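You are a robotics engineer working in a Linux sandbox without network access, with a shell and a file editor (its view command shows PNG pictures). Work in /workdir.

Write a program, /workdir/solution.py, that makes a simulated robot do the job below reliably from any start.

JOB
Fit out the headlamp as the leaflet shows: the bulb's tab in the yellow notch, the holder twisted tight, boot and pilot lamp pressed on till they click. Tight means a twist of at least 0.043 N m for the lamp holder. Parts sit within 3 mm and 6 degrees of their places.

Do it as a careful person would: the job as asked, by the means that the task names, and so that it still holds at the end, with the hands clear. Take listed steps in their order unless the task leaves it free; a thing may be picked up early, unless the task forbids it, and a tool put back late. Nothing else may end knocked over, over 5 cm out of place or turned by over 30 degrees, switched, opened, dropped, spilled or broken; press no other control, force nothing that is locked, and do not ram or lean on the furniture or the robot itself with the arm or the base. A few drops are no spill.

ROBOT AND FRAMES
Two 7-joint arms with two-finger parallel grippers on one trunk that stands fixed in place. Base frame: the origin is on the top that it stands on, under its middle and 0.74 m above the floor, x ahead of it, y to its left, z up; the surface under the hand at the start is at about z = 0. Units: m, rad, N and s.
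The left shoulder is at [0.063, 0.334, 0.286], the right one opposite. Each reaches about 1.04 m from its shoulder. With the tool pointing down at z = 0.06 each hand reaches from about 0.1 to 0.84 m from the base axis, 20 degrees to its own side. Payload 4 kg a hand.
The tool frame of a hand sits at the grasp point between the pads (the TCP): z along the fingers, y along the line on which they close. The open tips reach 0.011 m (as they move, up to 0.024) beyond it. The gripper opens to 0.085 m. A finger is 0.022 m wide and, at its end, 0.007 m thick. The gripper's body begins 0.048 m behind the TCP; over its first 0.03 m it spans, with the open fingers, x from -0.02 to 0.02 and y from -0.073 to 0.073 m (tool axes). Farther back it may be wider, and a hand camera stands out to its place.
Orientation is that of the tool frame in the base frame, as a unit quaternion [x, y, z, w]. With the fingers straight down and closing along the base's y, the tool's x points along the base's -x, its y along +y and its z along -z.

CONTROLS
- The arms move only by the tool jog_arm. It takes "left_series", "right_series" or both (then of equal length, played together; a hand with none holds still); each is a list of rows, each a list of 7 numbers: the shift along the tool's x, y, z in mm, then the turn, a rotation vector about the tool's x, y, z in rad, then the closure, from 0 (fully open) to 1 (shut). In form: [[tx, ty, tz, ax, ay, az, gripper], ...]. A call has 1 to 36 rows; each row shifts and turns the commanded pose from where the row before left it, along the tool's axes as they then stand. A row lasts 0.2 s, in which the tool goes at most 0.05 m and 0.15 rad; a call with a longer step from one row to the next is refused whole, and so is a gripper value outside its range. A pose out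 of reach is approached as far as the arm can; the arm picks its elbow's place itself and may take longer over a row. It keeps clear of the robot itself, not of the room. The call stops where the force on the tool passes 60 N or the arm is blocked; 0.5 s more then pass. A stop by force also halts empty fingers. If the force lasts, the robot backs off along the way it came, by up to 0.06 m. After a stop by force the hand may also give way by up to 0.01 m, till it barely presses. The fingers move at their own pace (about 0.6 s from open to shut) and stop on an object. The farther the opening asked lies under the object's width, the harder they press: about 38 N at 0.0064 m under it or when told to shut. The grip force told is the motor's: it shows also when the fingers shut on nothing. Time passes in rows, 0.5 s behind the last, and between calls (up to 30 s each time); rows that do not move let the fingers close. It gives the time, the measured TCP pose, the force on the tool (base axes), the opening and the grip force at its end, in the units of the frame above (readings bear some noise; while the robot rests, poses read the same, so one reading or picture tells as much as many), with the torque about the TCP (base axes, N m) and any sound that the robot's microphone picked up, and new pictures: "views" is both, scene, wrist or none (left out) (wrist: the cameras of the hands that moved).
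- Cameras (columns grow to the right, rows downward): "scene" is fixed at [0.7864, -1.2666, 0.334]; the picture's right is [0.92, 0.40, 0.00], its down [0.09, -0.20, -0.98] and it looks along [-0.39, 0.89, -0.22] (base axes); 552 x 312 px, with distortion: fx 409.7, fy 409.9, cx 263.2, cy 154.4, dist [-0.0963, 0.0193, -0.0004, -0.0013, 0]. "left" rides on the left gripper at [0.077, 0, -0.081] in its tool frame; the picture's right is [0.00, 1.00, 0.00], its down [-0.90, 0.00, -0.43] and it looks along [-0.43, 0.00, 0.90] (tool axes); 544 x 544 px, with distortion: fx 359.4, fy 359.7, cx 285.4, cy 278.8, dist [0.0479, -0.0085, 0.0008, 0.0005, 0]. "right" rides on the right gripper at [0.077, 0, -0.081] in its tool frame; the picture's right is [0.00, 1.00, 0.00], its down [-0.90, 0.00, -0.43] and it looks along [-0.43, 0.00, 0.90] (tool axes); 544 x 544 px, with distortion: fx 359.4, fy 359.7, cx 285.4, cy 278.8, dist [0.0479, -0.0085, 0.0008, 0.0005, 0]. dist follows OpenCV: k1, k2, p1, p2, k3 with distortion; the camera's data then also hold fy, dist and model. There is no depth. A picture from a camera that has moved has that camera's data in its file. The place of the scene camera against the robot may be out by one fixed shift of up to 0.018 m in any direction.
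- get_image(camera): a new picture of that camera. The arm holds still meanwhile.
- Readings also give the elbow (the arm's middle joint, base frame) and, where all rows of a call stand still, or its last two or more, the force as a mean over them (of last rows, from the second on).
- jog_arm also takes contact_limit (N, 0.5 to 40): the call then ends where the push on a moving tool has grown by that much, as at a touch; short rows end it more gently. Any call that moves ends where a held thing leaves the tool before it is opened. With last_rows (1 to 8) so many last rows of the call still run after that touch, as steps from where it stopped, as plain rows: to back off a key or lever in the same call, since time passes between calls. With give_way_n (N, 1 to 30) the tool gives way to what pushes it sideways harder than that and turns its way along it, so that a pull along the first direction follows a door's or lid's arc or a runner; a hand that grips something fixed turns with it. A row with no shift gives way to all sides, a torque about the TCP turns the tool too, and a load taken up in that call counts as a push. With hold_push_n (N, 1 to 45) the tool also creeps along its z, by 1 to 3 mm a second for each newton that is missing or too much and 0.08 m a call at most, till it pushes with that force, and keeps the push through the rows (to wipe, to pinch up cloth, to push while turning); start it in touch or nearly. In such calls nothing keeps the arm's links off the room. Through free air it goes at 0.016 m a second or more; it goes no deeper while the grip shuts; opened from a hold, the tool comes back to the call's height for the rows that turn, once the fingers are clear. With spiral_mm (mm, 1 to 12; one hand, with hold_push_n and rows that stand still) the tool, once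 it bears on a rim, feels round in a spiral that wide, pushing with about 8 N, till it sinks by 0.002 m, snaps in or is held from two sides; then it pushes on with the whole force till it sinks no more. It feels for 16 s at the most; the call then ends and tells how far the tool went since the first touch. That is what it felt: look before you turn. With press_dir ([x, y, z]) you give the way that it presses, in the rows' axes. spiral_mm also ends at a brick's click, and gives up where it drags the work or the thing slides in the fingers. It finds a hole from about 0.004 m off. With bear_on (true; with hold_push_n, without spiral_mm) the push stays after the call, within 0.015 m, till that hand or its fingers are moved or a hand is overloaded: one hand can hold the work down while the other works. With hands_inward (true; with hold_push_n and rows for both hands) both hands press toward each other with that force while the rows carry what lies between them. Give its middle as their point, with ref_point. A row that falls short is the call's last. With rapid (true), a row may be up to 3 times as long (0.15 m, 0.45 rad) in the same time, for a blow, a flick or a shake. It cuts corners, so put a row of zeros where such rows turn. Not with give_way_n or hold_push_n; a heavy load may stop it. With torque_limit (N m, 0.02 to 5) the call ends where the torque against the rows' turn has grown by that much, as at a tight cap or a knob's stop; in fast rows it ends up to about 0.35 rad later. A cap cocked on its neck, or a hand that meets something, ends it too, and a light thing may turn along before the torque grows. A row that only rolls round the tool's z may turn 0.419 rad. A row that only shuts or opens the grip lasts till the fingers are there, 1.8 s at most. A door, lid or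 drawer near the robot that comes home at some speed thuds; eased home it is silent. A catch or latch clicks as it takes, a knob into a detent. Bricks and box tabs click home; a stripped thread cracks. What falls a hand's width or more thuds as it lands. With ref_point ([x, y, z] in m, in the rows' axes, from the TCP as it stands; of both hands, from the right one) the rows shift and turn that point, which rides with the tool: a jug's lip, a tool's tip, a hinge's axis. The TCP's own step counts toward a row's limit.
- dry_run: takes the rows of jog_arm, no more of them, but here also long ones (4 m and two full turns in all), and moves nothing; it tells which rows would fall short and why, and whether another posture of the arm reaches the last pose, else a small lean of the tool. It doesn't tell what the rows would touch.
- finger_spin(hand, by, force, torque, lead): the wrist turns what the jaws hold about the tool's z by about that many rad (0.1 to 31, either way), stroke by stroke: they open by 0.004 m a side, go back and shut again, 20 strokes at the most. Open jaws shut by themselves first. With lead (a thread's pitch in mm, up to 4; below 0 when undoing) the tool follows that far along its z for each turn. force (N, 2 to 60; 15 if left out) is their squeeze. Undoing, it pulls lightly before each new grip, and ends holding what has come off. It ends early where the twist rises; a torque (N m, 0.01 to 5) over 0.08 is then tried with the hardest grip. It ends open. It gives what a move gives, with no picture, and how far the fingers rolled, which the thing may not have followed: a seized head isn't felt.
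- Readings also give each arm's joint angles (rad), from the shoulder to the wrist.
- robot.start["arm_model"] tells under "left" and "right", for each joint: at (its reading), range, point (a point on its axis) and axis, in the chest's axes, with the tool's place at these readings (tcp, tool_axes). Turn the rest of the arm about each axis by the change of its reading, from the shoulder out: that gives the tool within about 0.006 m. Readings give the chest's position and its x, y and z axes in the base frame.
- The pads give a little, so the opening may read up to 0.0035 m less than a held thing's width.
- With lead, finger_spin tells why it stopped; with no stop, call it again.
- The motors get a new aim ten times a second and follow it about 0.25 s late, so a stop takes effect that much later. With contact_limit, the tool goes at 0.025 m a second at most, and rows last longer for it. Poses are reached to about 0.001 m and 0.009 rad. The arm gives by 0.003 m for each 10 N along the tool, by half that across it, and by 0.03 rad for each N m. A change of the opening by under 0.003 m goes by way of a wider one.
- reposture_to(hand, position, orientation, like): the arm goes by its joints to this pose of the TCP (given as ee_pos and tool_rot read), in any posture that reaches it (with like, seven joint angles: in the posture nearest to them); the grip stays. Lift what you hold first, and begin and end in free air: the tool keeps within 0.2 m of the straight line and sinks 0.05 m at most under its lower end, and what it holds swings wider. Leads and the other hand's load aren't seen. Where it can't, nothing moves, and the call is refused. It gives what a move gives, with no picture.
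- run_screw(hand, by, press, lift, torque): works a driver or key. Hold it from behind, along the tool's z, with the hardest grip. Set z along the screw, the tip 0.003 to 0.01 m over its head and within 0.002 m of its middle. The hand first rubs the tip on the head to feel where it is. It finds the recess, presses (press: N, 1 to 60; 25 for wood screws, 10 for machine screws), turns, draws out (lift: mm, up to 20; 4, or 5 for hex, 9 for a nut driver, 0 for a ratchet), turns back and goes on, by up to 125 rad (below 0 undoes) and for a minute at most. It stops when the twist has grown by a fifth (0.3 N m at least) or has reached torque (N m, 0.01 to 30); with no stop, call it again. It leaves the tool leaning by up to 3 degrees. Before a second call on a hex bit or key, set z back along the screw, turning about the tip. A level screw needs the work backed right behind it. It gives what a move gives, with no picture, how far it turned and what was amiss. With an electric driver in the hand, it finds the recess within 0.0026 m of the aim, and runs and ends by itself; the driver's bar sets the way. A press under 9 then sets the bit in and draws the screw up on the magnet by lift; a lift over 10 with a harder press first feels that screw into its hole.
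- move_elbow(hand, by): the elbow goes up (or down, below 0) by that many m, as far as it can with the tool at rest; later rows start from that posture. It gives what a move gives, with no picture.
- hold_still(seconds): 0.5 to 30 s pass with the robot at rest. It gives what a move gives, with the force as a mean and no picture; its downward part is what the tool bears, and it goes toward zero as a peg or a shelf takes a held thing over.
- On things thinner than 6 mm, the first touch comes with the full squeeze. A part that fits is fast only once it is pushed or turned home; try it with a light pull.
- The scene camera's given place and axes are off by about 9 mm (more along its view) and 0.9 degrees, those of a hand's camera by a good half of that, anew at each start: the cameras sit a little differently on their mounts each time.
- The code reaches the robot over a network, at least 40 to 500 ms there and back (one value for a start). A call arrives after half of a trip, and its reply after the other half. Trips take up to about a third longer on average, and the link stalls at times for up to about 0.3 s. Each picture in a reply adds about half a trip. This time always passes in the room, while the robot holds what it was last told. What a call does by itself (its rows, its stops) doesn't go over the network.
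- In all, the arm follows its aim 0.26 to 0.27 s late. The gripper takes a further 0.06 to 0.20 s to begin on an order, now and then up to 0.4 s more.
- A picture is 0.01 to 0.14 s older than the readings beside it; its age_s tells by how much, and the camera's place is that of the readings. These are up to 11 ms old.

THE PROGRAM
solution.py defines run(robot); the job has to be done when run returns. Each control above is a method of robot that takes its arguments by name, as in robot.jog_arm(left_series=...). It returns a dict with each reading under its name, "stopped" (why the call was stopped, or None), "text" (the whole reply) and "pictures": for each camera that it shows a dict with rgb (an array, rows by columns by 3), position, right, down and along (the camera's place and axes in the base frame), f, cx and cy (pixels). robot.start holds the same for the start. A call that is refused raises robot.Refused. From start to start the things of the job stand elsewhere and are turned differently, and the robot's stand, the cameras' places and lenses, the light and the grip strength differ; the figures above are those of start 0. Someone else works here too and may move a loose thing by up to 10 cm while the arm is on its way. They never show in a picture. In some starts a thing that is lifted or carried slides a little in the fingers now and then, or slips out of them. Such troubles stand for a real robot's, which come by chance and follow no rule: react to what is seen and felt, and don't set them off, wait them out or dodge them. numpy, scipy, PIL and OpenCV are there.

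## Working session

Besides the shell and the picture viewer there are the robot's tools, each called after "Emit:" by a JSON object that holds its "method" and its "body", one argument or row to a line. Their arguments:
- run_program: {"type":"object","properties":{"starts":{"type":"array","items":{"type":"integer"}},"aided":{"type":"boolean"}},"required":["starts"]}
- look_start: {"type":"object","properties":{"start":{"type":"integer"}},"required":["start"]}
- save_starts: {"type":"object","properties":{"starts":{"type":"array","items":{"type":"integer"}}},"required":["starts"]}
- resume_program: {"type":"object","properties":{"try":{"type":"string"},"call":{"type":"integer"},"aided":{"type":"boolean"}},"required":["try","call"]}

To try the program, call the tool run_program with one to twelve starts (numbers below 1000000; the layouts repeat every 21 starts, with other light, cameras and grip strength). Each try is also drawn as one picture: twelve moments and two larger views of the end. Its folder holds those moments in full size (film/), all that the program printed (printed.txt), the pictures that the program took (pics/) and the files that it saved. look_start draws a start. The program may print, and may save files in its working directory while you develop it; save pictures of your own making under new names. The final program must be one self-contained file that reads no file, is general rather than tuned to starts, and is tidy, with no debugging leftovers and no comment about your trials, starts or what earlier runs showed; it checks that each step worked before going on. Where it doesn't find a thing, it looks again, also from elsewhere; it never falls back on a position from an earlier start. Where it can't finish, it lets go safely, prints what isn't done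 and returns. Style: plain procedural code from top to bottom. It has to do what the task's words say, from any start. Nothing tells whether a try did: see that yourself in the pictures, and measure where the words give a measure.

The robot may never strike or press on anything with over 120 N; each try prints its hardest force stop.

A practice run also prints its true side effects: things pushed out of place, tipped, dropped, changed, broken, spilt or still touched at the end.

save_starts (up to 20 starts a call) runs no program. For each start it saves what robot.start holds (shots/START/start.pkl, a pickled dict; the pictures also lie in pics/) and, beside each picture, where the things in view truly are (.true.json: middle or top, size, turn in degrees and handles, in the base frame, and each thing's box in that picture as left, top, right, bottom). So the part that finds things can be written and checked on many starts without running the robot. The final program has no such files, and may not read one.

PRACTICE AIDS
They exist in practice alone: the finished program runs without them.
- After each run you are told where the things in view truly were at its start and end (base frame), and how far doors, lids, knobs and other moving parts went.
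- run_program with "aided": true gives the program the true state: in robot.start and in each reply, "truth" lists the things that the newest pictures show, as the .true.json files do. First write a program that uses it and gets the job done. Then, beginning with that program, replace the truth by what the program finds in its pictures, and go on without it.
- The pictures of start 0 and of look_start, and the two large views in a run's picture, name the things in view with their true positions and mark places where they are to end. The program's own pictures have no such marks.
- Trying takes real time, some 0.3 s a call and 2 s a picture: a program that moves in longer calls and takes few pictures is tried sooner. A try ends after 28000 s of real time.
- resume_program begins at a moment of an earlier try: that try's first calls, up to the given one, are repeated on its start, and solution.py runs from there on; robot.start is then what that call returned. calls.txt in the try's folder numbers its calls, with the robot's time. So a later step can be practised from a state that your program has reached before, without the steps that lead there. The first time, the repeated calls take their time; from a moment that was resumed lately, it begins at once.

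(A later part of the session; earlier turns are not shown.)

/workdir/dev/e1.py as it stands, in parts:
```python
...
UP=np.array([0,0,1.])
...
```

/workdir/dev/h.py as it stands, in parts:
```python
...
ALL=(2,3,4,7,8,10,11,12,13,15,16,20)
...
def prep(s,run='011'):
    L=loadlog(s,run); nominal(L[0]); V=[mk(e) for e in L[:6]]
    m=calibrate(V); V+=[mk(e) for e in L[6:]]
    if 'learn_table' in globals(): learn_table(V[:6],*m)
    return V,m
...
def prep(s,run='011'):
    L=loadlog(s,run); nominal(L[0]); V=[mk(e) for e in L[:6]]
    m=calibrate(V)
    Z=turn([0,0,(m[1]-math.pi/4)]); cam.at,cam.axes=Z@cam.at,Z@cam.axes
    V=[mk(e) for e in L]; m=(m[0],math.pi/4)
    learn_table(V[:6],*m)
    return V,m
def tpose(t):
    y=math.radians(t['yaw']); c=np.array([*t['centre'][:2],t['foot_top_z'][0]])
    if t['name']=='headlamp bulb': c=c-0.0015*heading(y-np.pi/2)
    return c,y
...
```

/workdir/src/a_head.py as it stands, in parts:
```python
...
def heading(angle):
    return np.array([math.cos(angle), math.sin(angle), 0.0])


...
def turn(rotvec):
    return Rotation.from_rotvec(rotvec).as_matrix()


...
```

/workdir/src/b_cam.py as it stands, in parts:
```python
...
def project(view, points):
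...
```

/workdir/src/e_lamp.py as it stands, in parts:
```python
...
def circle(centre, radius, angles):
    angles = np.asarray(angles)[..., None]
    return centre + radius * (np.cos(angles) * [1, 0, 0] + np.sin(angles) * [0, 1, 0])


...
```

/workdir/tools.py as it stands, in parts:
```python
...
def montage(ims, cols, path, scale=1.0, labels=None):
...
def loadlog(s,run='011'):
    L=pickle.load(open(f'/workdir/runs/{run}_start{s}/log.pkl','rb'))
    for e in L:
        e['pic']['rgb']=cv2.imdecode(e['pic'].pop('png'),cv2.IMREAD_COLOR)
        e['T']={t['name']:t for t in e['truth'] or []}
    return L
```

```bash
cd /workdir; cat src/c_model.py src/d_find.py
```

```text
# ---------------------------------------------------------------- the parts as stacks of cylinders

NOTHING, GLASS, BRASS, BLACK, SLATE, TAN, GROUND, WOOD = range(8)

BULB = Bag(name="bulb", colour=BRASS, height=52 * MM, middle=38 * MM, radius=11 * MM, tilts=(76, 112), bores=[],
           stack=[(4.1, 0.3, 3.4, BLACK), (5.5, 3.4, 5, BLACK), (6.8, 5, 25.8, GLASS), (7.6, 25.8, 34.3, BRASS),
                  (13.5, 34.3, 35.2, BRASS), (7.2, 35.2, 49.8, BRASS), (7.2, 49.8, 50.5, BLACK), (6.4, 50.5, 51.6, BLACK)])
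HOLDER = Bag(name="lamp holder", colour=SLATE, height=40 * MM, middle=12 * MM, radius=20 * MM, tilts=(110, 90), bores=[],
             stack=[(20.25, 0.5, 12.6, SLATE), (13, 12.6, 28.2, SLATE), (13, 28.2, 30.7, BLACK)])
BOOT = Bag(name="dust boot", colour=BLACK, height=30 * MM, middle=14 * MM, radius=24 * MM, tilts=(90, 115), bores=[(20.5, 0), (14, 30), (14, 26)],
           stack=[(24.1, 0.5, 17.5, BLACK), (23, 17.5, 21, BLACK), (20, 21, 25.8, BLACK), (17, 25.8, 30.6, BLACK)])
PILOT = Bag(name="pilot lamp", colour=TAN, height=37 * MM, middle=25 * MM, radius=9 * MM, tilts=(90,), bores=[],
            stack=[(4.6, 1, 10.5, GLASS), (5.1, 10.5, 16.4, TAN), (8.35, 16.4, 19.6, TAN), (7.45, 19.6, 35.4, TAN),
                   (6.35, 35.4, 37.1, TAN)])


def render(part, foot, axis, view, rays):
    """What each ray (base axes) meets of a part standing on foot along axis: its material, and the point."""
    start = view.eye - foot
    z0, dz = start @ axis, rays @ axis
    dz = np.where(np.abs(dz) < 1e-9, 1e-9, dz)
    flat0, flat = start - z0 * axis, rays - dz[:, None] * axis
    a, b, c = (flat * flat).sum(1) + 1e-12, flat @ flat0, flat0 @ flat0
    material, depth = np.zeros(len(rays), np.uint8), np.full(len(rays), 9.0)
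    for radius, bottom, top, made_of in part.stack:
        root = np.sqrt(np.maximum(b * b - a * (c - (radius * MM) ** 2), 0))
        ends = (bottom * MM - z0) / dz, (top * MM - z0) / dz
        enter = np.maximum((-b - root) / a, np.minimum(*ends))
        hit = (enter < np.minimum((-b + root) / a, np.maximum(*ends))) & (enter < depth)
        material[hit], depth[hit] = made_of, enter[hit]
    if part.bores:
        reach = [((z * MM - z0) / dz, radius * MM) for radius, z in part.bores]
        material[np.all([a * t * t + 2 * b * t + c < radius ** 2 for t, radius in reach], 0)] = NOTHING
    return material, view.eye + rays * depth[:, None]


def window(view, centre, radius, cells):
    """A square of about cells x cells pixels round a point, with their rays."""
    distance = max(0.03, (centre - view.eye) @ view.axes[:, 2])
    half = radius / distance * view.lens[0, 0] * np.linalg.norm(centre - view.eye) / distance
    step = max(1.0, 2 * half / cells)
    offsets = np.arange(-half, half, step)
    pixels = np.stack(np.meshgrid(offsets, offsets), -1) + project(view, centre)
    return pixels, sight_lines(view, pixels) @ view.axes.T, step


def outline(part, foot, axis, view):
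    """Points where a material of the part ends in the picture: pixels, outward normals, places."""
    pixels, rays, step = window(view, foot + axis * part.height / 2, 34 * MM, 220)
    material, places = render(part, foot, axis, view, rays)
    material, places = material.reshape(pixels.shape[:2]), places.reshape(*pixels.shape[:2], 3)
    found = [(np.zeros((0, 2)), np.zeros((0, 2)), np.zeros((0, 3)))]
    for made_of in (BRASS, BLACK, SLATE, TAN):
        for line in cv2.findContours((material == made_of).astype(np.uint8), cv2.RETR_LIST, cv2.CHAIN_APPROX_NONE)[0]:
            if len(line) > 20:
                along = gaussian_filter1d(line[:, 0].astype(float), 2, axis=0, order=1, mode="wrap")
                straight = np.linalg.norm(along, axis=1) > 0.85
                (x, y), normals = line[straight, 0].T, unit(along[straight])[:, ::-1] * [-1, 1]
                found.append((pixels[y, x] + 0.45 * step * normals, normals, places[y, x]))
    pixels, normals, places = (np.concatenate(column) for column in zip(*found))
    clear = clear_of_fingers(view)
    keep = (sample(clear, pixels + 3 * normals) > 0.9) & (sample(clear, pixels - 2 * normals) > 0.9)
    return pixels[keep], normals[keep], places[keep]


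# ---------------------------------------------------------------- colours

def learn_table(views, middle, yaw):
    """Takes the table's colour from a band round the mat."""
    band = [middle + heading(yaw + side * math.pi / 2) * (MAT_HALF + gap) + heading(yaw + (side + 1) * math.pi / 2) * along
            for side in range(4) for gap in (0.015, 0.03) for along in np.linspace(-0.1, 0.1, 21)]
    colours = np.concatenate([sample(view.rgb, project(view, band)) for view in views])
    cam.table = np.median(colours[colours.sum(1) > 0.6 * np.median(colours.sum(1))], 0)


def tint(view):
    """Each pixel against the table's colour: log brightness, redness and yellowness."""
    if view.tint is None:
        share = view.rgb / cam.table.astype(np.float32)
        level = share.mean(2)
        hue = cv2.GaussianBlur((share[..., :2] - share[..., 1:]) / (level[..., None] + 0.08), (0, 0), 0.7)
        view.tint = np.dstack([np.log(level + 0.08), hue])
    return view.tint


def likeness(tints, material):
    """How well these tints suit a material, from 0 to 1."""
    light, red, yellow = tints[..., 0], tints[..., 1], tints[..., 2]
    if material == BRASS:
        return ramp(yellow - red, 0.08, 0.18) * ramp(red, 0.0, 0.05)
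    if material == BLACK:
        return ramp(light, -0.7, -1.15) * ramp(np.abs(red), 0.2, 0.1)
    if material == SLATE:
        return ramp(red + 0.5 * yellow, -0.01, -0.06) * ramp(red, -0.18, -0.12) * ramp(light, -1.5, -1.2)
    if material == TAN:
        return (ramp(red + 0.02 * light, 0.02, 0.045) * ramp(red + 0.08 * light, 0.14, 0.1)
                * ramp(yellow - red, -0.035, -0.01) * ramp(yellow - red, 0.16, 0.11))
    if material == WOOD:
        return ramp(red + 0.08 * light, 0.1, 0.14) * ramp(yellow - red, 0.1, 0.04)
    if material == GLASS:
        return 0.35 + 0.5 * ramp(red + yellow, 0.02, -0.04) * ramp(red, -0.3, -0.2)
    table = ramp(np.abs(red + 0.02 * light), 0.04, 0.025) * ramp(np.abs(yellow + 0.07 * light), 0.07, 0.045)
    return np.maximum(table * ramp(light, -1.1, -0.8), ramp(red, -0.15, -0.25))


def snap_to_edges(part, views, place, start, spread, reaches=(5, 3, 2, 2)):
    """Fits the part's outline to the edges in the views. place(x) gives its foot and axis.
    Gives x and the share of the outline that then lies on an edge."""
    x, share = np.array(start, float), 0.0
    for reach in reaches:
        foot, axis = place(x)
        matches, count = [], 0
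        for view in views:
            pixels, normals, places = outline(part, foot, axis, view)
            if len(pixels):
                offsets, strength = find_edges(tint(view) * np.float32([1, 2.5, 2.5]), pixels, normals, reach)
                weight = np.sqrt(ramp(strength, 0.012, 0.06))
                matches.append((view, places - foot, normals, (project(view, places) * normals).sum(1) + offsets, weight))
                count += len(pixels)
        if count < 20:
            return x, 0.0

        def misfit(y):
            new_foot, new_axis = place(y)
            swing = turn(np.cross(axis, new_axis))
            return np.concatenate([((project(view, new_foot + arms @ swing.T) * normals).sum(1) - edge) * weight
                                   for view, arms, normals, edge, weight in matches])

        x = solve(misfit, x, [reach / 2, reach / 3], spread / math.sqrt(count / 12), start)
        weight = np.concatenate([match[4] for match in matches])
        share = np.mean(weight * (np.abs(misfit(x)) < 1.2 * weight))
    return x, share


# ---------------------------------------------------------------- finding the parts

def ground_grid(centre, half, z, cell):
    offsets = np.arange(-half, half + cell / 2, cell)
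    x, y = np.meshgrid(offsets + centre[0], offsets + centre[1])
    return np.stack([x, y, np.full_like(x, z)], -1)


def disc_mean(image, inner, outer):
    """The mean over a ring round each cell; radii in cells."""
    offsets = np.arange(-math.ceil(outer), math.ceil(outer) + 1)
    distance = np.hypot(*np.meshgrid(offsets, offsets))
    ring = ((distance >= inner) & (distance <= outer)).astype(np.float32)
    return cv2.filter2D(image.astype(np.float32), -1, ring / ring.sum(), borderType=cv2.BORDER_CONSTANT)


def sightings(part, views, centre, half):
    """Places where a patch of the part's colour and size has table round it, the likeliest first."""
    cell = 2 * MM
    grid, size = ground_grid(centre, half, min(part.middle, 25 * MM), cell), part.radius / cell
    total, weight = np.zeros(grid.shape[:2]), np.zeros(grid.shape[:2])
    for view in views:
        pixels = project(view, grid)
        clear, tints = sample(clear_of_fingers(view), pixels), sample(tint(view), pixels)
        own, ring = likeness(tints, part.colour) * clear, (size * 1.3 + 3, size * 1.3 + 9)
        seen, seen_round = disc_mean(clear, 0, size), disc_mean(clear, *ring) + 0.01
        patch = disc_mean(own, 0, size) / (seen + 0.01) - 1.5 * disc_mean(own, *ring) / seen_round
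        table = disc_mean(likeness(tints, GROUND) * clear, *ring) / seen_round
        trust = ramp(seen, 0.6, 1.0) * (0.3 / np.linalg.norm(grid - view.eye, axis=2))
        total += trust * np.maximum(patch, 0) * ramp(table, 0.15, 0.5)
        weight += trust
    score, places = total / (weight + 0.2), []
    score[np.linalg.norm((grid - lamp.at)[..., :2], axis=2) < LAMP_RIM] = 0
    while score.max() > 0.1 and len(places) < 4:
        places.append(grid[np.unravel_index(score.argmax(), score.shape)])
        if DEBUG: print('      sighting',part.name,places[-1]*1000,round(score.max(),2))
        score[np.linalg.norm(grid - places[-1], axis=2) < 0.04] = 0
    return places


def resting(part, x, y, tilt, direction, lift=0.0):
    """Foot and axis of a part that rests on the table with its middle over x, y."""
    axis = heading(direction) * math.sin(tilt) + UP * math.cos(tilt)
    low = min(min(z * MM * axis[2] - radius * MM * abs(math.sin(tilt)) for radius, *ends, _ in part.stack for z in ends),
              part.height * axis[2])
    return at_height(np.array([x, y, 0]) - axis * part.middle, lift - low), axis


def colour_fit(part, views, centre):
    """A function that tells how well a pose of the part covers its colours in the views, from -1 to 1."""
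    windows = []
    for view in views:
        pixels, rays, step = window(view, centre, 48 * MM, 56)
        clear, tints = sample(clear_of_fingers(view), pixels).ravel(), sample(tint(view), pixels).reshape(-1, 3)
        clear = clear * (1 - likeness(tints, WOOD))
        gains = np.array([0 * clear] + [(2 * likeness(tints, m) - 1) * clear for m in range(GLASS, GROUND)])
        area = (step * np.linalg.norm(centre - view.eye) / view.lens[0, 0] / part.radius) ** 2 / math.pi
        windows.append((view, rays, gains * area, np.arange(len(rays))))
    return lambda foot, axis: sum(gains[render(part, foot, axis, view, rays)[0], every].sum()
                                  for view, rays, gains, every in windows) / len(views)


def climb(score, start, steps, rounds):
    """Pattern search for the highest score."""
    x, steps, best = np.array(start, float), np.diag(steps).astype(float), score(start)
    for _ in range(rounds):
        for step in steps[steps.any(1)]:
            for sign in (1, -1):
                while (tried := score(x + sign * step)) > best:
                    x, best = x + sign * step, tried
        steps /= 2
    return best, x


def fit_part(part, views, near):
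    """The pose (standing, on its head or lying) in which the part best explains the views, or None."""
    fit = colour_fit(part, views, near)

    def score(x):
        return fit(*resting(part, *x))

    poses = [climb(score, [*near[:2], tilt, 0], [6 * MM, 6 * MM, 0, 0], 3) for tilt in (0, math.pi)]
    lying = [climb(score, [*near[:2], math.radians(tilt), direction], [5 * MM, 5 * MM, 0, 0], 1)
             for tilt in part.tilts for direction in np.arange(12) * math.pi / 6]
    poses += [climb(score, x, [3 * MM, 3 * MM, 0, 0.25], 3) for _, x in sorted(lying, key=lambda pose: -pose[0])[:3]]
    best = None
    for _, x in poses:
        lies = 0 < x[2] < math.pi
        spread = np.array([10 * MM, 10 * MM, 0.05 if lies else 1e-4, 0.3, 1.5 * MM])
        x, edges = snap_to_edges(part, views, lambda y: resting(part, *y), [*x, 0], spread)
        cover = score(x)
        if DEBUG: print('      hyp',x[:2]*1000,np.degrees(x[2:4]),round(x[4]*1000,1),round(cover,2),round(edges,2))
        quality = cover + 1.5 * edges + (0.1 if x[2] < 0.5 else 0) - 30 * max(0, -x[4])
        if cover > 0.3 and edges > 0.5 and (best is None or quality > best.quality):
            foot, axis = resting(part, *x)
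            best = Bag(foot=foot, axis=axis, quality=quality)
    return best
```

```bash
cd /workdir; cat src/e_lamp.py; cat dev/h.py
```

```text
# ---------------------------------------------------------------- finding the headlamp, and the parts' turns

RIM_TOP = 16.7 * MM
SOCKET_OUT, SOCKET_TOP, SOCKET_RADIUS = 50.1 * MM, 61.6 * MM, 9.3 * MM
DEGREES = np.radians(np.arange(360))


def circle(centre, radius, angles):
    angles = np.asarray(angles)[..., None]
    return centre + radius * (np.cos(angles) * [1, 0, 0] + np.sin(angles) * [0, 1, 0])


def socket_place():
    return lamp.at + heading(lamp.yaw) * SOCKET_OUT


def ring_fit(views, centre, radius, weights, reaches):
    """Fits a level circle to the edges in the views. Gives its centre and the share of it that was seen."""
    angles, share = np.arange(120) * math.pi / 60, 0.0
    for reach in reaches:
        matches = []
        for view in views:
            pixels = project(view, circle(centre, radius, angles))
            normals = unit(np.roll(pixels, 1, 0) - np.roll(pixels, -1, 0))[:, ::-1] * [-1, 1]
            offsets, strength = find_edges(tint(view) * np.float32(weights), pixels, normals, reach)
            clear = np.minimum(*(sample(clear_of_fingers(view), pixels + side * normals) for side in (3, -3)))
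            matches.append((view, normals, (pixels * normals).sum(1) + offsets, (clear > 0.9) * ramp(strength, 0.02, 0.08)))

        def misfit(x):
            points = circle(centre + [*x, 0], radius, angles)
            return np.concatenate([((project(view, points) * normals).sum(1) - edge) * weight
                                   for view, normals, edge, weight in matches])

        shift = solve(misfit, [0, 0], [reach / 2, reach / 3, reach / 4], 0.01)
        weight = np.concatenate([match[3] for match in matches])
        share = np.mean(weight * (np.abs(misfit(shift)) < 1.3 * weight))
        centre = centre + [*shift, 0]
    return centre, share


def seen_mean(views, points, measure):
    """The mean of a measure of the tints at these points, over the views that show them."""
    total, count = 0.0, 1e-3
    for view in views:
        pixels = project(view, points)
        clear = sample(clear_of_fingers(view), pixels)
        total, count = total + measure(sample(tint(view), pixels)) * clear, count + clear
    return total / count


def find_lamp(views, near, half):
    """Looks for the headlamp's rim and its pilot socket, and notes them. Tells whether it saw the rim."""
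    cell = 2 * MM
    grid = ground_grid(near, half + 0.09, RIM_TOP, cell)
    steel = seen_mean(views, grid, lambda tints: 2 * likeness(tints, SLATE) - 1)
    score = disc_mean(steel, 0.75 * LAMP_RIM / cell, LAMP_RIM / cell) - disc_mean(steel, LAMP_RIM / cell, 1.2 * LAMP_RIM / cell)
    score[np.abs(grid - near)[..., :2].max(2) > half] = -9
    best = grid[np.unravel_index(score.argmax(), score.shape)]
    rim, share = ring_fit(views, best, LAMP_RIM, (1, 2.5, 2.5), (8, 4, 2))
    if DEBUG: print('   rim',best*1000,rim*1000,share,score.max())
    if share < 0.35:
        return False
    lamp.at = at_height(rim, 0)
    middles = circle(lamp.at + UP * SOCKET_TOP, SOCKET_OUT, DEGREES)[:, None]
    hole, ring = (seen_mean(views, circle(middles, radius, DEGREES[::30]), lambda tints: tints[..., 0])
                  for radius in (3 * MM, 7.5 * MM))
    contrast = np.percentile(ring, 25, axis=1) - np.percentile(hole, 60, axis=1)
    if hasattr(lamp, "yaw"):
        contrast[np.abs(wrap(DEGREES - lamp.yaw)) > 0.7] = 0
    socket, share = ring_fit(views, middles[contrast.argmax(), 0], SOCKET_RADIUS, (1, 1, 1), (4, 2))
    if DEBUG: print('   socket',contrast.max(),share,np.linalg.norm((socket - lamp.at)[:2])*1000)
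    if contrast.max() > 0.3 and share > 0.5 and abs(np.linalg.norm((socket - lamp.at)[:2]) - SOCKET_OUT) < 2 * MM:
        lamp.yaw = bearing(socket - lamp.at)
    return hasattr(lamp, "yaw")


def peak(values, width):
    """The direction in which values, one for each degree, are highest over about that many degrees; and how high."""
    smooth = gaussian_filter1d(values, width / 2.5, mode="wrap")
    return DEGREES[smooth.argmax()], smooth.max()


def yellow_notch(views):
    """The direction of the yellow mark on the headlamp's collar, or None."""
    points = circle(lamp.at + UP * 55 * MM, np.array([20, 22, 24])[:, None, None] * MM, DEGREES)
    direction, height = peak(seen_mean(views, points, lambda tints: ramp(tints[..., 2], 0.0, 0.5)).mean(0), 14)
    if DEBUG: print('   notch',height)
    return direction if height > 0.12 else None


def round_part(pose, radii, z):
    """Rings of points on a nearly upright part, one point for each degree."""
    swing = turn(np.cross(UP, pose.axis))
    return pose.foot + circle(UP * z * MM, np.array(radii)[:, None, None] * MM, DEGREES) @ swing.T


def bulb_turn(views, pose):
    """The direction of the bulb's tab. The two contacts on its cap lie across it. None where it is hidden."""
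    light = seen_mean(views, round_part(pose, (2.4, 3, 3.6), 52), lambda tints: np.exp(tints[..., 0])).mean(0)
    across = np.angle((light * np.exp(2j * DEGREES)).sum()) / 2
    tab = seen_mean(views, round_part(pose, (14.6, 15.2, 15.8), 35.5), lambda tints: ramp(tints[..., 2] - tints[..., 1], 0.03, 0.25)
                    * ramp(tints[..., 1], -0.05, 0.03))
    return across, tab


def holder_turn(views, pose):
    """The direction of the holder's red terminal; the green one follows a third of a turn later."""
    hue = seen_mean(views, round_part(pose, (4.5, 5.5, 6.5, 7.5), 32), lambda tints: tints[..., 1]).mean(0)
    studs = seen_mean(views, round_part(pose, (8.5, 9.5, 10.5), 31), lambda tints: np.maximum(tints[..., 2], 0) * np.exp(tints[..., 0])).mean(0)
    return hue, studs


def find_in_hand(part, view, expected):
    """Where the held part is, given where it was when gripped; it may have slid down or out of the fingers."""
    across = np.cross(view.tool[:, 1], expected.axis)
    frame, spread = np.array([expected.axis, across, view.tool[:, 1]]), np.array([4 * MM, 0.8 * MM, 0.8 * MM, 0.03, 0.02])
    middle, best = expected.foot + expected.axis * part.middle, None

    def place(x):
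        axis = unit(expected.axis + x[3:] @ frame[1:])
        return middle + x[:3] @ frame - axis * part.middle, axis

    slides = [-UP * depth * MM for depth in (0, 3, 6, 9, 12, -3)]
    if view.tool[2, 2] > -0.98:
        slides += [view.tool[:, 2] * depth * MM for depth in (5, 10)]
    for slide in slides:
        x, share = snap_to_edges(part, [view], place, [*(frame @ slide), 0, 0], spread, (4, 3, 2))
        share -= 5 * np.linalg.norm(slide)
        if DEBUG: print('      ',slide*1000,x[:3]*1000,np.degrees(x[3:]),round(share,2))
        if best is None or share > best.quality:
            foot, axis = place(x)
            best = Bag(foot=foot, axis=axis, quality=share)
    return best

import os; os.environ['OMP_NUM_THREADS']=os.environ['OPENBLAS_NUM_THREADS']='1'
import sys,glob,time; sys.path.insert(0,'/workdir')
from tools import *
for f in sorted(glob.glob('/workdir/src/[a-z]_*.py')): exec(compile(open(f).read(),f,'exec'))
np.set_printoptions(suppress=True,precision=2,linewidth=220)
ALL=(2,3,4,7,8,10,11,12,13,15,16,20)
def nominal(e):
    h=e['hand']; p=np.array(e['r'][h+'_ee_pos']); R=Rotation.from_quat(e['r'][h+'_tool_rot']).as_matrix()
    v=make_view(e['pic']); u,_,w=np.linalg.svd(R.T@v.axes); cam.at=R.T@(v.eye-p); cam.axes=u@w
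def mk(e):
    h=e['hand']; v=make_view(e['pic'],np.array(e['r'][h+'_ee_pos']),Rotation.from_quat(e['r'][h+'_tool_rot']).as_matrix(),e['r'][h+'_opening']); v.name=e['name']; v.T=e['T']; return v
def prep(s,run='011'):
    L=loadlog(s,run); nominal(L[0]); V=[mk(e) for e in L[:6]]
    m=calibrate(V); V+=[mk(e) for e in L[6:]]
    if 'learn_table' in globals(): learn_table(V[:6],*m)
    return V,m
NAMES={'headlamp bulb':BULB,'lamp holder':HOLDER,'dust boot':BOOT,'pilot lamp':PILOT}
def prep(s,run='011'):
    L=loadlog(s,run); nominal(L[0]); V=[mk(e) for e in L[:6]]
    m=calibrate(V)
    Z=turn([0,0,(m[1]-math.pi/4)]); cam.at,cam.axes=Z@cam.at,Z@cam.axes
    V=[mk(e) for e in L]; m=(m[0],math.pi/4)
    learn_table(V[:6],*m)
    return V,m
def tpose(t):
    y=math.radians(t['yaw']); c=np.array([*t['centre'][:2],t['foot_top_z'][0]])
    if t['name']=='headlamp bulb': c=c-0.0015*heading(y-np.pi/2)
    return c,y
def draw(part,foot,axis,v,size=300,half=0.035):
    c=foot+axis*part.height/2; u=project(v,c); d=(c-v.eye)@v.axes[:,2]; s=size/(2*half*v.lens[0,0]/d)
    im=cv2.warpAffine(v.rgb.astype(np.uint8),np.array([[s,0,size/2-s*u[0]],[0,s,size/2-s*u[1]]]),(size,size),flags=cv2.INTER_CUBIC)
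    for q in outline(part,foot,axis,v)[0][::2]:
        x,y=np.round((q-u)*s+size/2).astype(int)
        if 0<=x<size and 0<=y<size: im[y,x]=(255,0,255)
    return im
```

```bash
cd /workdir; cat dev/lib1.py; cat dev/e1.py
```

```text
import numpy as np, cv2, pickle, math
from scipy.spatial.transform import Rotation as Rot
np.set_printoptions(suppress=True,linewidth=200,precision=4)
CAM_P=np.array([0.077,0,-0.081])
CAM_R=np.array([[0,1,0],[-0.9027,0,-0.4302],[-0.4302,0,0.9027]]).T
class S: pass
st=S(); st.log=[]
def init(robot,hand):
    st.robot=robot; st.hand=hand; st.r=robot.start; st.grip=0.0; sync()
    st.T={t['name']:t for t in robot.start.get('truth',[])}
def rd(k): return st.r[st.hand+'_'+k]
def pose(): return np.array(rd('ee_pos')),Rot.from_quat(rd('tool_rot')).as_matrix()
def sync(): st.cmd=pose()
def down(yaw): return Rot.from_euler('z',yaw).as_matrix()@np.diag([-1.,1,-1])
def base_xy(): return np.array([0.06,-0.33 if st.hand=='right' else 0.33])
def azim(p): d=np.array(p[:2])-base_xy(); return math.atan2(d[1],d[0])
def yaw_of(R):
    q=Rot.from_matrix(R@np.diag([-1.,1,-1])).as_quat(); return 2*math.atan2(q[2],q[3])
def wrapto(a,lo): return (a-lo)%(2*np.pi)+lo
def ori(yaw,pitch=0,roll=0): return Rot.from_euler('ZYX',[yaw,pitch,roll]).as_matrix()@np.diag([-1.,1,-1])
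def rows_to(p0,R0,p,R,grip,step=0.04,astep=0.14):
    j7=rd('joint angles')[6]*(1 if st.hand=='right' else -1)
    y0=wrapto(yaw_of(R0),azim(p0)+j7); y1=wrapto(yaw_of(R),azim(p))
    l0=Rot.from_matrix(down(y0).T@R0).as_rotvec(); l1=Rot.from_matrix(down(y1).T@R).as_rotvec()
    n=max(1,int(math.ceil(max(np.linalg.norm(p-p0)/step,math.hypot(y1-y0,np.linalg.norm(l1-l0))/astep))))
    rows=[];Rc=R0
    for i in range(1,n+1):
        t=i/n; Rn=down(y0+(y1-y0)*t)@Rot.from_rotvec(l0+(l1-l0)*t).as_matrix()
        rows.append([round(float(v),6) for v in [*(Rc.T@(p-p0)/n*1000),*Rot.from_matrix(Rc.T@Rn).as_rotvec(),grip]]); Rc=Rn
    return rows
SKIP=('left_','right_','chest','time_s')
def report(tag):
    r=st.r; p,R=pose()
    extra=[l for l in r['text'].split('\n') if not l.startswith(SKIP) and 'joints allow' not in l and not l.startswith('truth')]
    print(tag,'t',r['time_s'],'p',np.round(p*1000,1),'yaw %.1f'%np.degrees(yaw_of(R)),'z',np.round(R[:2,2],3),'F',rd('ft_force'),'M',rd('ft_torque'),'op',rd('opening'),rd('gripper_force'),'j',np.round(rd('joint angles'),1).tolist(),extra if extra else '')
def jog(rows,**kw):
    st.r=st.robot.jog_arm(**{st.hand+'_series':rows},**kw); return st.r
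def move(p,R=None,grip=None,step=0.04,astep=0.14,**kw):
    if grip is not None: st.grip=grip
    if R is None: R=st.cmd[1]
    p=np.array(p,float)
    rows=rows_to(*st.cmd,p,R,st.grip,step,astep)
    while len(rows)>36:
        jog(rows[:36]); rows=rows[36:]
    jog(rows,**kw); st.cmd=(p,R)
    q,Q=pose()
    if st.r['stopped'] or np.linalg.norm(q-p)>0.003: sync()
    else: st.cmd=((p+q)/2,R)
    report('move err %s %s'%(np.round((q-p)*1000,1),np.round(Rot.from_matrix(Q@R.T).as_rotvec()*1000)))
    return st.r
def settle(p,R=None,tol=0.00035,n=8):
    p=np.array(p,float); move(p,R)
    for i in range(n):
        e=pose()[0]-p
        if np.linalg.norm(e[:2])<tol: break
        d=-0.3*e; jog([[*map(float,st.cmd[1].T@d*1000),0,0,0,st.grip]]); print('   settle',np.round((pose()[0]-p)*1000,1))
def grip(w,n=1):
    st.grip=float(np.clip(1-w/0.085,0,1)); jog([[0,0,0,0,0,0,st.grip]]*n); report('grip')
def still(n,**kw):
    jog([[0,0,0,0,0,0,st.grip]]*n,**kw); sync(); report('still %s'%kw)
def view(target,yaw,pitch,d,roll=0):
    R=ori(yaw,pitch,roll); C=R@CAM_R
    return np.array(target)-C[:,2]*d-R@CAM_P,R
def snap(name,cam=None,show=()):
    r=st.robot.get_image(camera=cam or st.hand)
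    p=dict(list(r['pictures'].values())[0]); p['png']=cv2.imencode('.png',p.pop('rgb'))[1]
    st.log.append(dict(name=name,pic=p,truth=r.get('truth'),r={k:v for k,v in st.r.items() if k not in('pictures','truth')},hand=st.hand))
    for t in r.get('truth',[]):
        st.T[t['name']]=t
        if t['name'] in show: print('   TRUTH',name,t['name'][-6:],t['centre'],t['yaw'],t['tilt'],t['foot_top_z'][0],'intool',np.round(pose()[1].T@(t['centre']-pose()[0])*1000,1))
    return r
def dump(): pickle.dump(st.log,open('log.pkl','wb'))
def unit(a): return np.array([math.cos(a),math.sin(a),0])
UP=np.array([0,0,1.])
def where(n):
    t=st.T[n]; c=np.array([*t['centre'][:2],t['foot_top_z'][0]]); y=np.radians(t['yaw'])
    if n=='headlamp bulb': c=c-0.0015*unit(y-np.pi/2)
    return c,y
def lean_for(c):
    r=np.linalg.norm(c[:2]-base_xy())
    if r<0.27: return -math.asin((0.285-r)/0.31)
    if r>0.66: return math.asin((r-0.64)/0.31)
    return 0.
def clear_cost(c,yaw,name):
    cost=0
    for n,t in st.T.items():
        if n==name or 'foot_top_z' not in t: continue
        y=np.radians(t['yaw']); ex,ey=unit(y),unit(y+np.pi/2)
        pts=[c+unit(yaw+np.pi/2)*s*0.04+UP*0.02 for s in(-1,1)]+[c-unit(yaw)*0.11+UP*0.09]
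        for q in pts:
            if q[2]>t['foot_top_z'][1]+0.01: continue
            d=q-t['centre']; h=np.array(t['size'][:2])/2
            e=np.abs([d@ex,d@ey])-h
            if n=='leaflet' and d@ey<0: e[1]+=0.45*q[2]
            cost+=max(0,0.025-np.linalg.norm(np.maximum(e,0)))*200
    return cost
def tip(w): return 0.024-0.057*(1-math.sqrt(1-min(0.8,max(0,w/2-0.005)/0.057)**2))
GR={'headlamp bulb':(0.015,0.0455,0.0065,0.04),'lamp holder':(0.027,0.024,0.0075,0.055),'dust boot':(0.048,0.013,0.007,0.072),'pilot lamp':(0.016,0.031,0.008,0.04)}
def grasp_point(n,c,R,lean):
    w,h,D,op=GR[n]; b=abs(lean); u=0.009*math.sin(b); s=(D-(0.011-u)*math.sin(b))/math.cos(b)
    return c+UP*h-R@np.array([u*np.sign(-lean),0,tip(w)-s])
def elbow_up():
    if abs(rd('joint angles')[2])>0.55:
        st.r=st.robot.move_elbow(hand=st.hand,by=0.3); report('elbow')
def pick(n,show):
    w,h,D,op=GR[n]
    c,y=where(n); az=azim(c); lean=lean_for(c)
    R=ori(az+np.pi,lean); p=grasp_point(n,c,R,lean)
    move([*(p[:2]+0.02*unit(az)[:2]*(-1 if lean>0 else 1)),0.15],R,grip=1-op/0.085); snap(n+'/look1',show=show)
    c,y=where(n)
    if st.T[n]['tilt']>10:
        for k in (-0.7,0.7):
            move([*p[:2],0.11],ori(az+np.pi+k,lean)); snap(n+'/lying',show=show)
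        move([*p[:2],0.15]); return None
    best=[]
    for d in np.radians(np.arange(-140,141,10) if lean==0 else np.arange(-30,31,10)):
        yaw=az+np.pi+d; cost=0.2*d*d+clear_cost(c,yaw,n)
        if n=='headlamp bulb':
            off=wrapto(yaw+np.pi-(y-np.pi/2),-np.pi); H,hy=where('headlamp')
            cost+=0.6*abs(off)+3*max(0,abs(wrapto(hy+np.pi/2+off-azim(H)-np.pi,-np.pi))-2.6)
        best.append((cost,yaw))
    yaw=min(best)[1]; R=ori(yaw,lean)
    for i in range(3):
        p=grasp_point(n,c,R,lean)
        move([*p[:2],0.14],R) if i or abs(yaw-az-np.pi)>0.6 else None
        move(p+UP*0.04,R); snap(n+'/look2',show=show)
        c2,y=where(n)
        if np.linalg.norm(c2-c)<0.003: break
        print('MOVED',n,c,c2); c=c2; move(pose()[0]+UP*0.05)
    move(p,R,step=0.012,contact_limit=4); snap(n+'/at',show=show)
    grip(w-0.008); snap(n+'/held',show=show)
    q,Q=pose(); c,y=where(n)
    held=Q.T@(c-q)
    move([*q[:2],0.16]); snap(n+'/lift',show=show)
    return held,lean,y-yaw
def carry(n,g,target,yaw,show):
    held,lean,_=g; R=ori(yaw,lean); p=target()-R@held
    move([*(p[:2]+0.04*unit(yaw)[:2]*0),0.185],R); snap(n+'/over',show=show)
    if rd('opening')<GR[n][0]-0.005: print('DROPPED',n); return False
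    return True
def lower(n,g,foot,show):
    held,lean,_=g; R=st.cmd[1]; p=foot-R@held
    move(p,R)
    if np.linalg.norm((pose()[0]-p)[:2])>0.0009: move(p,R)
    snap(n+'/near',show=show)
def push(f,rows):
    kw={} if abs(st.cmd[1][2,2])>0.999 else dict(press_dir=[float(v) for v in st.cmd[1].T@-UP])
    try: still(rows,hold_push_n=f,**kw)
    except st.robot.Refused as e: print('REFUSED',e); move(pose()[0]-UP*0.03,step=0.001,contact_limit=f)
def leave(n,show,w):
    grip(w); snap(n+'/open',show=show)
    move([*pose()[0][:2],0.15]); snap(n+'/up',show=show)
def run(robot):
    try: job(robot)
    finally: dump()
def job(robot):
    T={t['name']:t for t in robot.start['truth']}
    init(robot,'left' if T['headlamp']['centre'][1]>0 else 'right')
    H,hy=where('headlamp'); az=azim(H); sg=1 if st.hand=='right' else -1
    for k,(d,z,pt) in enumerate([(-130,0.27,0),(-78,0.22,0.15),(-26,0.27,0),(26,0.22,0.15),(78,0.27,0),(130,0.22,0.15)]):
        yaw=az+np.pi+sg*np.radians(d)
        move([*H[:2],z],ori(yaw,pt)); snap('survey%d'%k)
        if k==2: elbow_up()
    move([*H[:2],0.15],ori(az+np.pi+sg*0.8,0.15)); snap('neck')
    for n in ['headlamp bulb','lamp holder','dust boot','pilot lamp']:
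        show=('headlamp',n)
        for attempt in range(2):
            g=pick(n,show)
            if g is None: break
            H,hy=where('headlamp')
            def target():
                H,hy=where('headlamp')
                return np.array([*H[:2],0])+(0.0503*unit(hy) if n=='pilot lamp' else 0)
            if n=='headlamp bulb': yaw=hy-g[2]
            elif n=='lamp holder':
                yaw=hy+np.radians(176)-g[2]
                if abs(wrapto(yaw-azim(H)-np.pi,-np.pi))>2.7: yaw=azim(H)+np.pi
            else: yaw=hy+np.pi
            if carry(n,g,target,yaw,show): break
            grip(0.06); snap(n+'/lost',show=show); g=None
        if g is None: continue
        if n=='headlamp bulb':
            lower(n,g,target()+UP*0.072,show); lower(n,g,target()+UP*0.044,show); push(4,10); leave(n,show,0.03)
        elif n=='lamp holder':
            lower(n,g,target()+UP*0.088,show); lower(n,g,target()+UP*0.073,show); push(7,9); snap(n+'/set',show=show)
            grip(0.05); move([*H[:2],0.135]); 
            R=ori(azim(H)+np.radians(285)); move([*H[:2],0.135],R); snap(n+'/loose',show=show)
            c,_=where(n); move(grasp_point(n,c,R,0),step=0.012,contact_limit=4); grip(0.019); snap(n+'/regrip',show=show)
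            jog([[0,0,0,0,0,0,st.grip]]*2+[[0,0,0,0,0,0.2,st.grip]]*14,hold_push_n=7,torque_limit=0.12); sync(); report('twist'); snap(n+'/tw',show=show)
            if not st.r['stopped']:
                jog([[0,0,0,0,0,0.025,st.grip]]*24,hold_push_n=7,torque_limit=0.07); sync(); report('twist'); snap(n+'/tw',show=show)
            still(3)
            for i in range(3):
                jog([[0,0,0,0,0,0.02,st.grip]]+[[0,0,0,0,0,0,st.grip]]*3,hold_push_n=7); sync(); report('more'); snap(n+'/more',show=show)
            leave(n,show,0.05)
        elif n=='dust boot':
            lower(n,g,target()+UP*0.101,show); lower(n,g,target()+UP*0.076,show); push(12,10); leave(n,show,0.07)
        else:
            lower(n,g,target()+UP*0.066,show); push(11,10); leave(n,show,0.03)
        elbow_up()
    move([*H[:2],0.17],ori(azim(H)+np.pi,0.15)); snap('final',show=GR)
```

```bash
cd /workdir; cat tools.py; cat > dev/t_hy.py <<'E'
exec(open('/workdir/dev/h.py').read())
for s in ALL:
    L=loadlog(s,'011')
    out=[]
    for e in L:
        if e['name'] in('lamp holder/near','lamp holder/set','lamp holder/loose','lamp holder/tw','lamp holder/more','final'):
            T=e['T']; out.append('%s %.0f z%.0f'%(e['name'].split('/')[-1],(T['lamp holder']['yaw']-T['headlamp']['yaw'])%360,T['lamp holder']['foot_top_z'][0]*1000))
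    print(s,' | '.join(out))
print(L[-1]['T'])
E
python dev/t_hy.py; ls runs
```

```text
import numpy as np, cv2, pickle, json, glob
from PIL import Image
def montage(ims, cols, path, scale=1.0, labels=None):
    h=max(i.shape[0] for i in ims); w=max(i.shape[1] for i in ims)
    rows=(len(ims)+cols-1)//cols
    out=np.zeros((rows*h,cols*w,3),np.uint8)
    for k,i in enumerate(ims):
        if i.ndim==2: i=np.dstack([i]*3)
        i=np.ascontiguousarray(i).copy()
        if labels: cv2.putText(i,str(labels[k]),(4,18),0,0.6,(255,255,0),2)
        r,c=divmod(k,cols); out[r*h:r*h+i.shape[0],c*w:c*w+i.shape[1]]=i
    if scale!=1: out=cv2.resize(out,None,fx=scale,fy=scale,interpolation=cv2.INTER_AREA if scale<1 else cv2.INTER_CUBIC)
    Image.fromarray(out).save(path)
def load(s): return pickle.load(open(f'/workdir/shots/{s}/start.pkl','rb'))
def proj(p,X):
    X=np.atleast_2d(X)-np.array(p['position'])
    R=np.array([p['right'],p['down'],p['along']])
    c=X@R.T; x=c[:,0]/c[:,2]; y=c[:,1]/c[:,2]
    k1,k2,p1,p2,k3=p['dist']; r2=x*x+y*y; g=1+k1*r2+k2*r2*r2+k3*r2**3
    xd=x*g+2*p1*x*y+p2*(r2+2*x*x); yd=y*g+p1*(r2+2*y*y)+2*p2*x*y
    return np.c_[p['f']*xd+p['cx'],p['fy']*yd+p['cy']]
def truth(s,c='scene'): return {x['name']:x for x in json.load(open(f'/workdir/shots/{s}/pics/000_{c}.true.json'))['things']}
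def loadlog(s,run='011'):
    L=pickle.load(open(f'/workdir/runs/{run}_start{s}/log.pkl','rb'))
    for e in L:
        e['pic']['rgb']=cv2.imdecode(e['pic'].pop('png'),cv2.IMREAD_COLOR)
        e['T']={t['name']:t for t in e['truth'] or []}
    return L
2 near 176 z87 | near 176 z73 | set 176 z62 | loose 176 z62 | tw 12 z59 | tw 356 z59 | more 357 z59 | more 357 z59 | more 357 z59 | final 357 z59
3 near 176 z89 | near 176 z73 | set 177 z62 | loose 177 z62 | tw 16 z59 | tw 357 z59 | more 356 z59 | more 356 z59 | more 356 z59 | final 356 z59
4 near 178 z74 | near 178 z62 | set 178 z62 | loose 178 z62 | tw 16 z59 | tw 358 z59 | more 358 z59 | more 358 z59 | more 358 z59 | final 358 z59
7 near 176 z88 | near 176 z73 | set 176 z62 | loose 176 z62 | tw 15 z59 | tw 356 z59 | more 356 z59 | more 355 z59 | more 356 z59 | final 356 z59
8 near 176 z89 | near 176 z73 | set 175 z62 | loose 175 z62 | tw 12 z59 | tw 356 z59 | more 355 z59 | more 356 z59 | more 356 z59 | final 356 z59
10 near 176 z88 | near 176 z73 | set 175 z62 | loose 175 z62 | tw 14 z59 | tw 355 z59 | more 355 z59 | more 356 z59 | more 356 z59 | final 356 z59
11 final 325 z-12
12 near 179 z87 | near 179 z73 | set 180 z65 | loose 181 z62 | tw 18 z59 | tw 1 z59 | more 1 z59 | more 0 z59 | more 1 z59 | final 1 z59
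13 near 176 z89 | near 176 z73 | set 176 z62 | loose 176 z62 | tw 14 z59 | tw 356 z59 | more 355 z59 | more 356 z59 | more 355 z59 | final 355 z59
15 near 339 z88 | near 339 z74 | set 339 z62 | loose 339 z62 | tw 179 z59 | tw 160 z59 | more 159 z59 | more 159 z59 | more 159 z59 | final 159 z59
16 near 176 z88 | near 176 z73 | set 176 z62 | loose 176 z62 | tw 14 z59 | tw 355 z59 | more 356 z59 | more 355 z59 | more 355 z59 | final 355 z59
20 near 176 z88 | near 176 z71 | set 176 z62 | loose 176 z62 | tw 85 z60 | more 84 z60 | more 83 z60 | more 81 z60 | final 81 z60
{'headlamp': {'name': 'headlamp', 'centre': [0.483, -0.51, 0.036], 'size': [0.136, 0.136, 0.067], 'yaw': -45.0, 'tilt': 0, 'foot_top_z': [0.003, 0.07]}, 'headlamp bulb': {'name': 'headlamp bulb', 'centre': [0.481, -0.512, 0.059], 'size': [0.027, 0.03, 0.052], 'yaw': -41.0, 'tilt': 0, 'foot_top_z': [0.033, 0.085]}, 'lamp holder': {'name': 'lamp holder', 'centre': [0.483, -0.51, 0.08], 'size': [0.041, 0.041, 0.04], 'yaw': 36.0, 'tilt': 0, 'foot_top_z': [0.06, 0.1]}, 'dust boot': {'name': 'dust boot', 'centre': [0.483, -0.51, 0.07], 'size': [0.048, 0.048, 0.03], 'yaw': -58.0, 'tilt': 0, 'foot_top_z': [0.055, 0.085]}, 'pilot lamp': {'name': 'pilot lamp', 'centre': [0.518, -0.546, 0.064], 'size': [0.016, 0.016, 0.037], 'yaw': 49.0, 'tilt': 0, 'foot_top_z': [0.045, 0.082]}, 'lamp block': {'name': 'lamp block', 'centre': [0.311, -0.382, 0.02], 'size': [0.1, 0.044, 0.04], 'yaw': -45.0, 'tilt': 0, 'foot_top_z': [0.0, 0.04]}, 'leaflet': {'name': 'leaflet', 'centre': [0.688, -0.347, 0.133], 'size': [0.42, 0.193, 0.265], 'yaw': -36.0, 'tilt': 0, 'foot_top_z': [0.0, 0.265]}}
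002_start1
004_start0
005_start0
006_start0
006_start6
007_start0
008_start0
009_start0
010_start0
011_start10
011_start11
011_start12
011_start13
011_start15
011_start16
011_start2
011_start20
011_start3
011_start4
011_start7
011_start8
```

View /workdir/start0/pics/000_right.png

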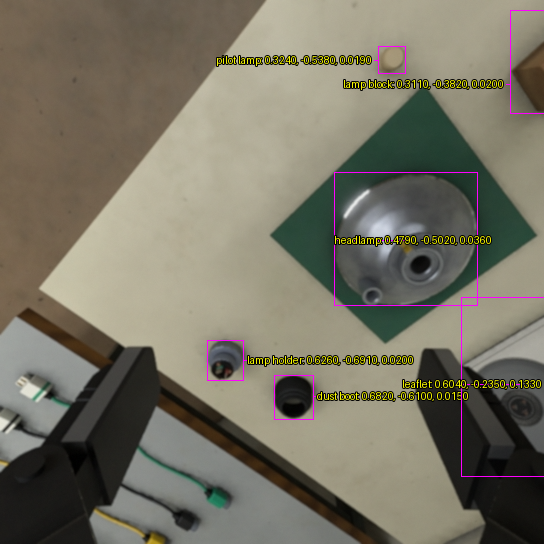

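View /workdir/start0/pics/000_scene.png

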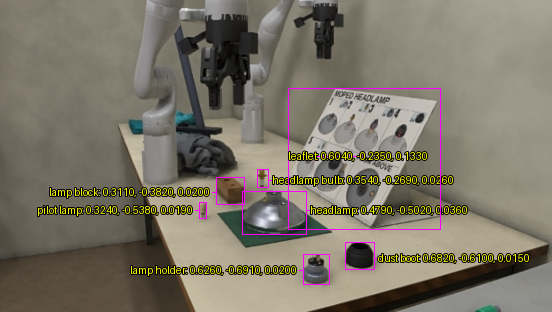

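```bash
cd /workdir; cat dev/t_hand.py; cat > dev/t_turn.py <<'E'
exec(open('/workdir/dev/h.py').read())
ims=[];lab=[]
for s in (2,4,7,10,12,15):
    V,m=prep(s)
    for nm in ('look2','at','over','near','up'):
        vs=[v for v in V if v.name=='headlamp bulb/'+nm]
        if not vs: ims.append(np.zeros((300,300,3),np.uint8)); lab.append(''); continue
        v=vs[-1] if nm!='near' else vs[0]
        c,y=tpose(v.T['headlamp bulb'])
        cc=c+UP*0.04; u=project(v,cc); d=(cc-v.eye)@v.axes[:,2]; size=300; sc=size/(2*0.026*v.lens[0,0]/d)
        im=cv2.warpAffine(v.rgb.astype(np.uint8),np.array([[sc,0,size/2-sc*u[0]],[0,sc,size/2-sc*u[1]]]),(size,size),flags=cv2.INTER_CUBIC)
        q=project(v,c+UP*0.035+heading(y-np.pi/2)*0.021); x,yy=np.round((q-u)*sc+size/2).astype(int); cv2.circle(im,(x,yy),3,(255,0,255),-1)
        ims.append(im); lab.append('%d %s'%(s,nm))
montage(ims,5,'/workdir/tmp/turn.png',labels=lab,scale=0.85)
E
python dev/t_turn.py
```

```text
exec(open('/workdir/dev/h.py').read())
ims=[];lab=[]
for s in map(int,sys.argv[1].split(',')):
    V,m=prep(s); lamp.__dict__.clear(); ok=find_lamp(V[:6],m[0],0.12); c,y=tpose(V[2].T['headlamp']); nt=yellow_notch(V[:6])
    print(s,'lamp',ok,(lamp.at-c)[:2]*1000,'yaw %.1f'%np.degrees(lamp.yaw-y),'notch %.1f'%np.degrees(wrap(nt-lamp.yaw)))
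    for n,part in NAMES.items():
        at=[v for v in V if v.name==n+'/at']
        if not at or at[0].T[n]['tilt']>10: continue
        v=at[0]; c,y=tpose(v.T[n])
        x,sh=snap_to_edges(part,[v],lambda x:(c+[*x,0],UP),[0,0],np.array([.01,.01])); foot=c+[*x,0]
        h=[v for v in V if v.name==n+'/held'][0]; f=h.tool.T@(foot-h.tcp); a=h.tool.T@UP; f[1]=0; a[1]=0
        for v in V:
            if v.name in (n+'/over',n+'/near') and v.T[n]['tilt']<20:
                t0=time.time(); p=find_in_hand(part,v,Bag(foot=v.tcp+v.tool@f,axis=v.tool@a)); c,y=tpose(v.T[n])
                ok=find_lamp([v],lamp.at,0.12); cl,yl=tpose(v.T['headlamp'])
                print('  ',v.name[-12:],'err',v.tool.T@(p.foot+p.axis*part.height/2-at_height(c,v.T[n]['centre'][2]))*1000,'moved',(v.tool.T@(p.foot-v.tcp)-f)*1000,'tilt %.1f'%np.degrees(np.arccos(p.axis[2])),v.T[n]['tilt'],'q %.2f'%p.quality,'| lamp',ok,(lamp.at-cl)[:2]*1000,'%.1f'%np.degrees(lamp.yaw-yl),'t %.1f'%(time.time()-t0))
                if v.name.endswith('over'): ims.append(draw(part,p.foot,p.axis,v)); lab.append(s)
montage(ims,4,'tmp/a.png',1,lab)
```

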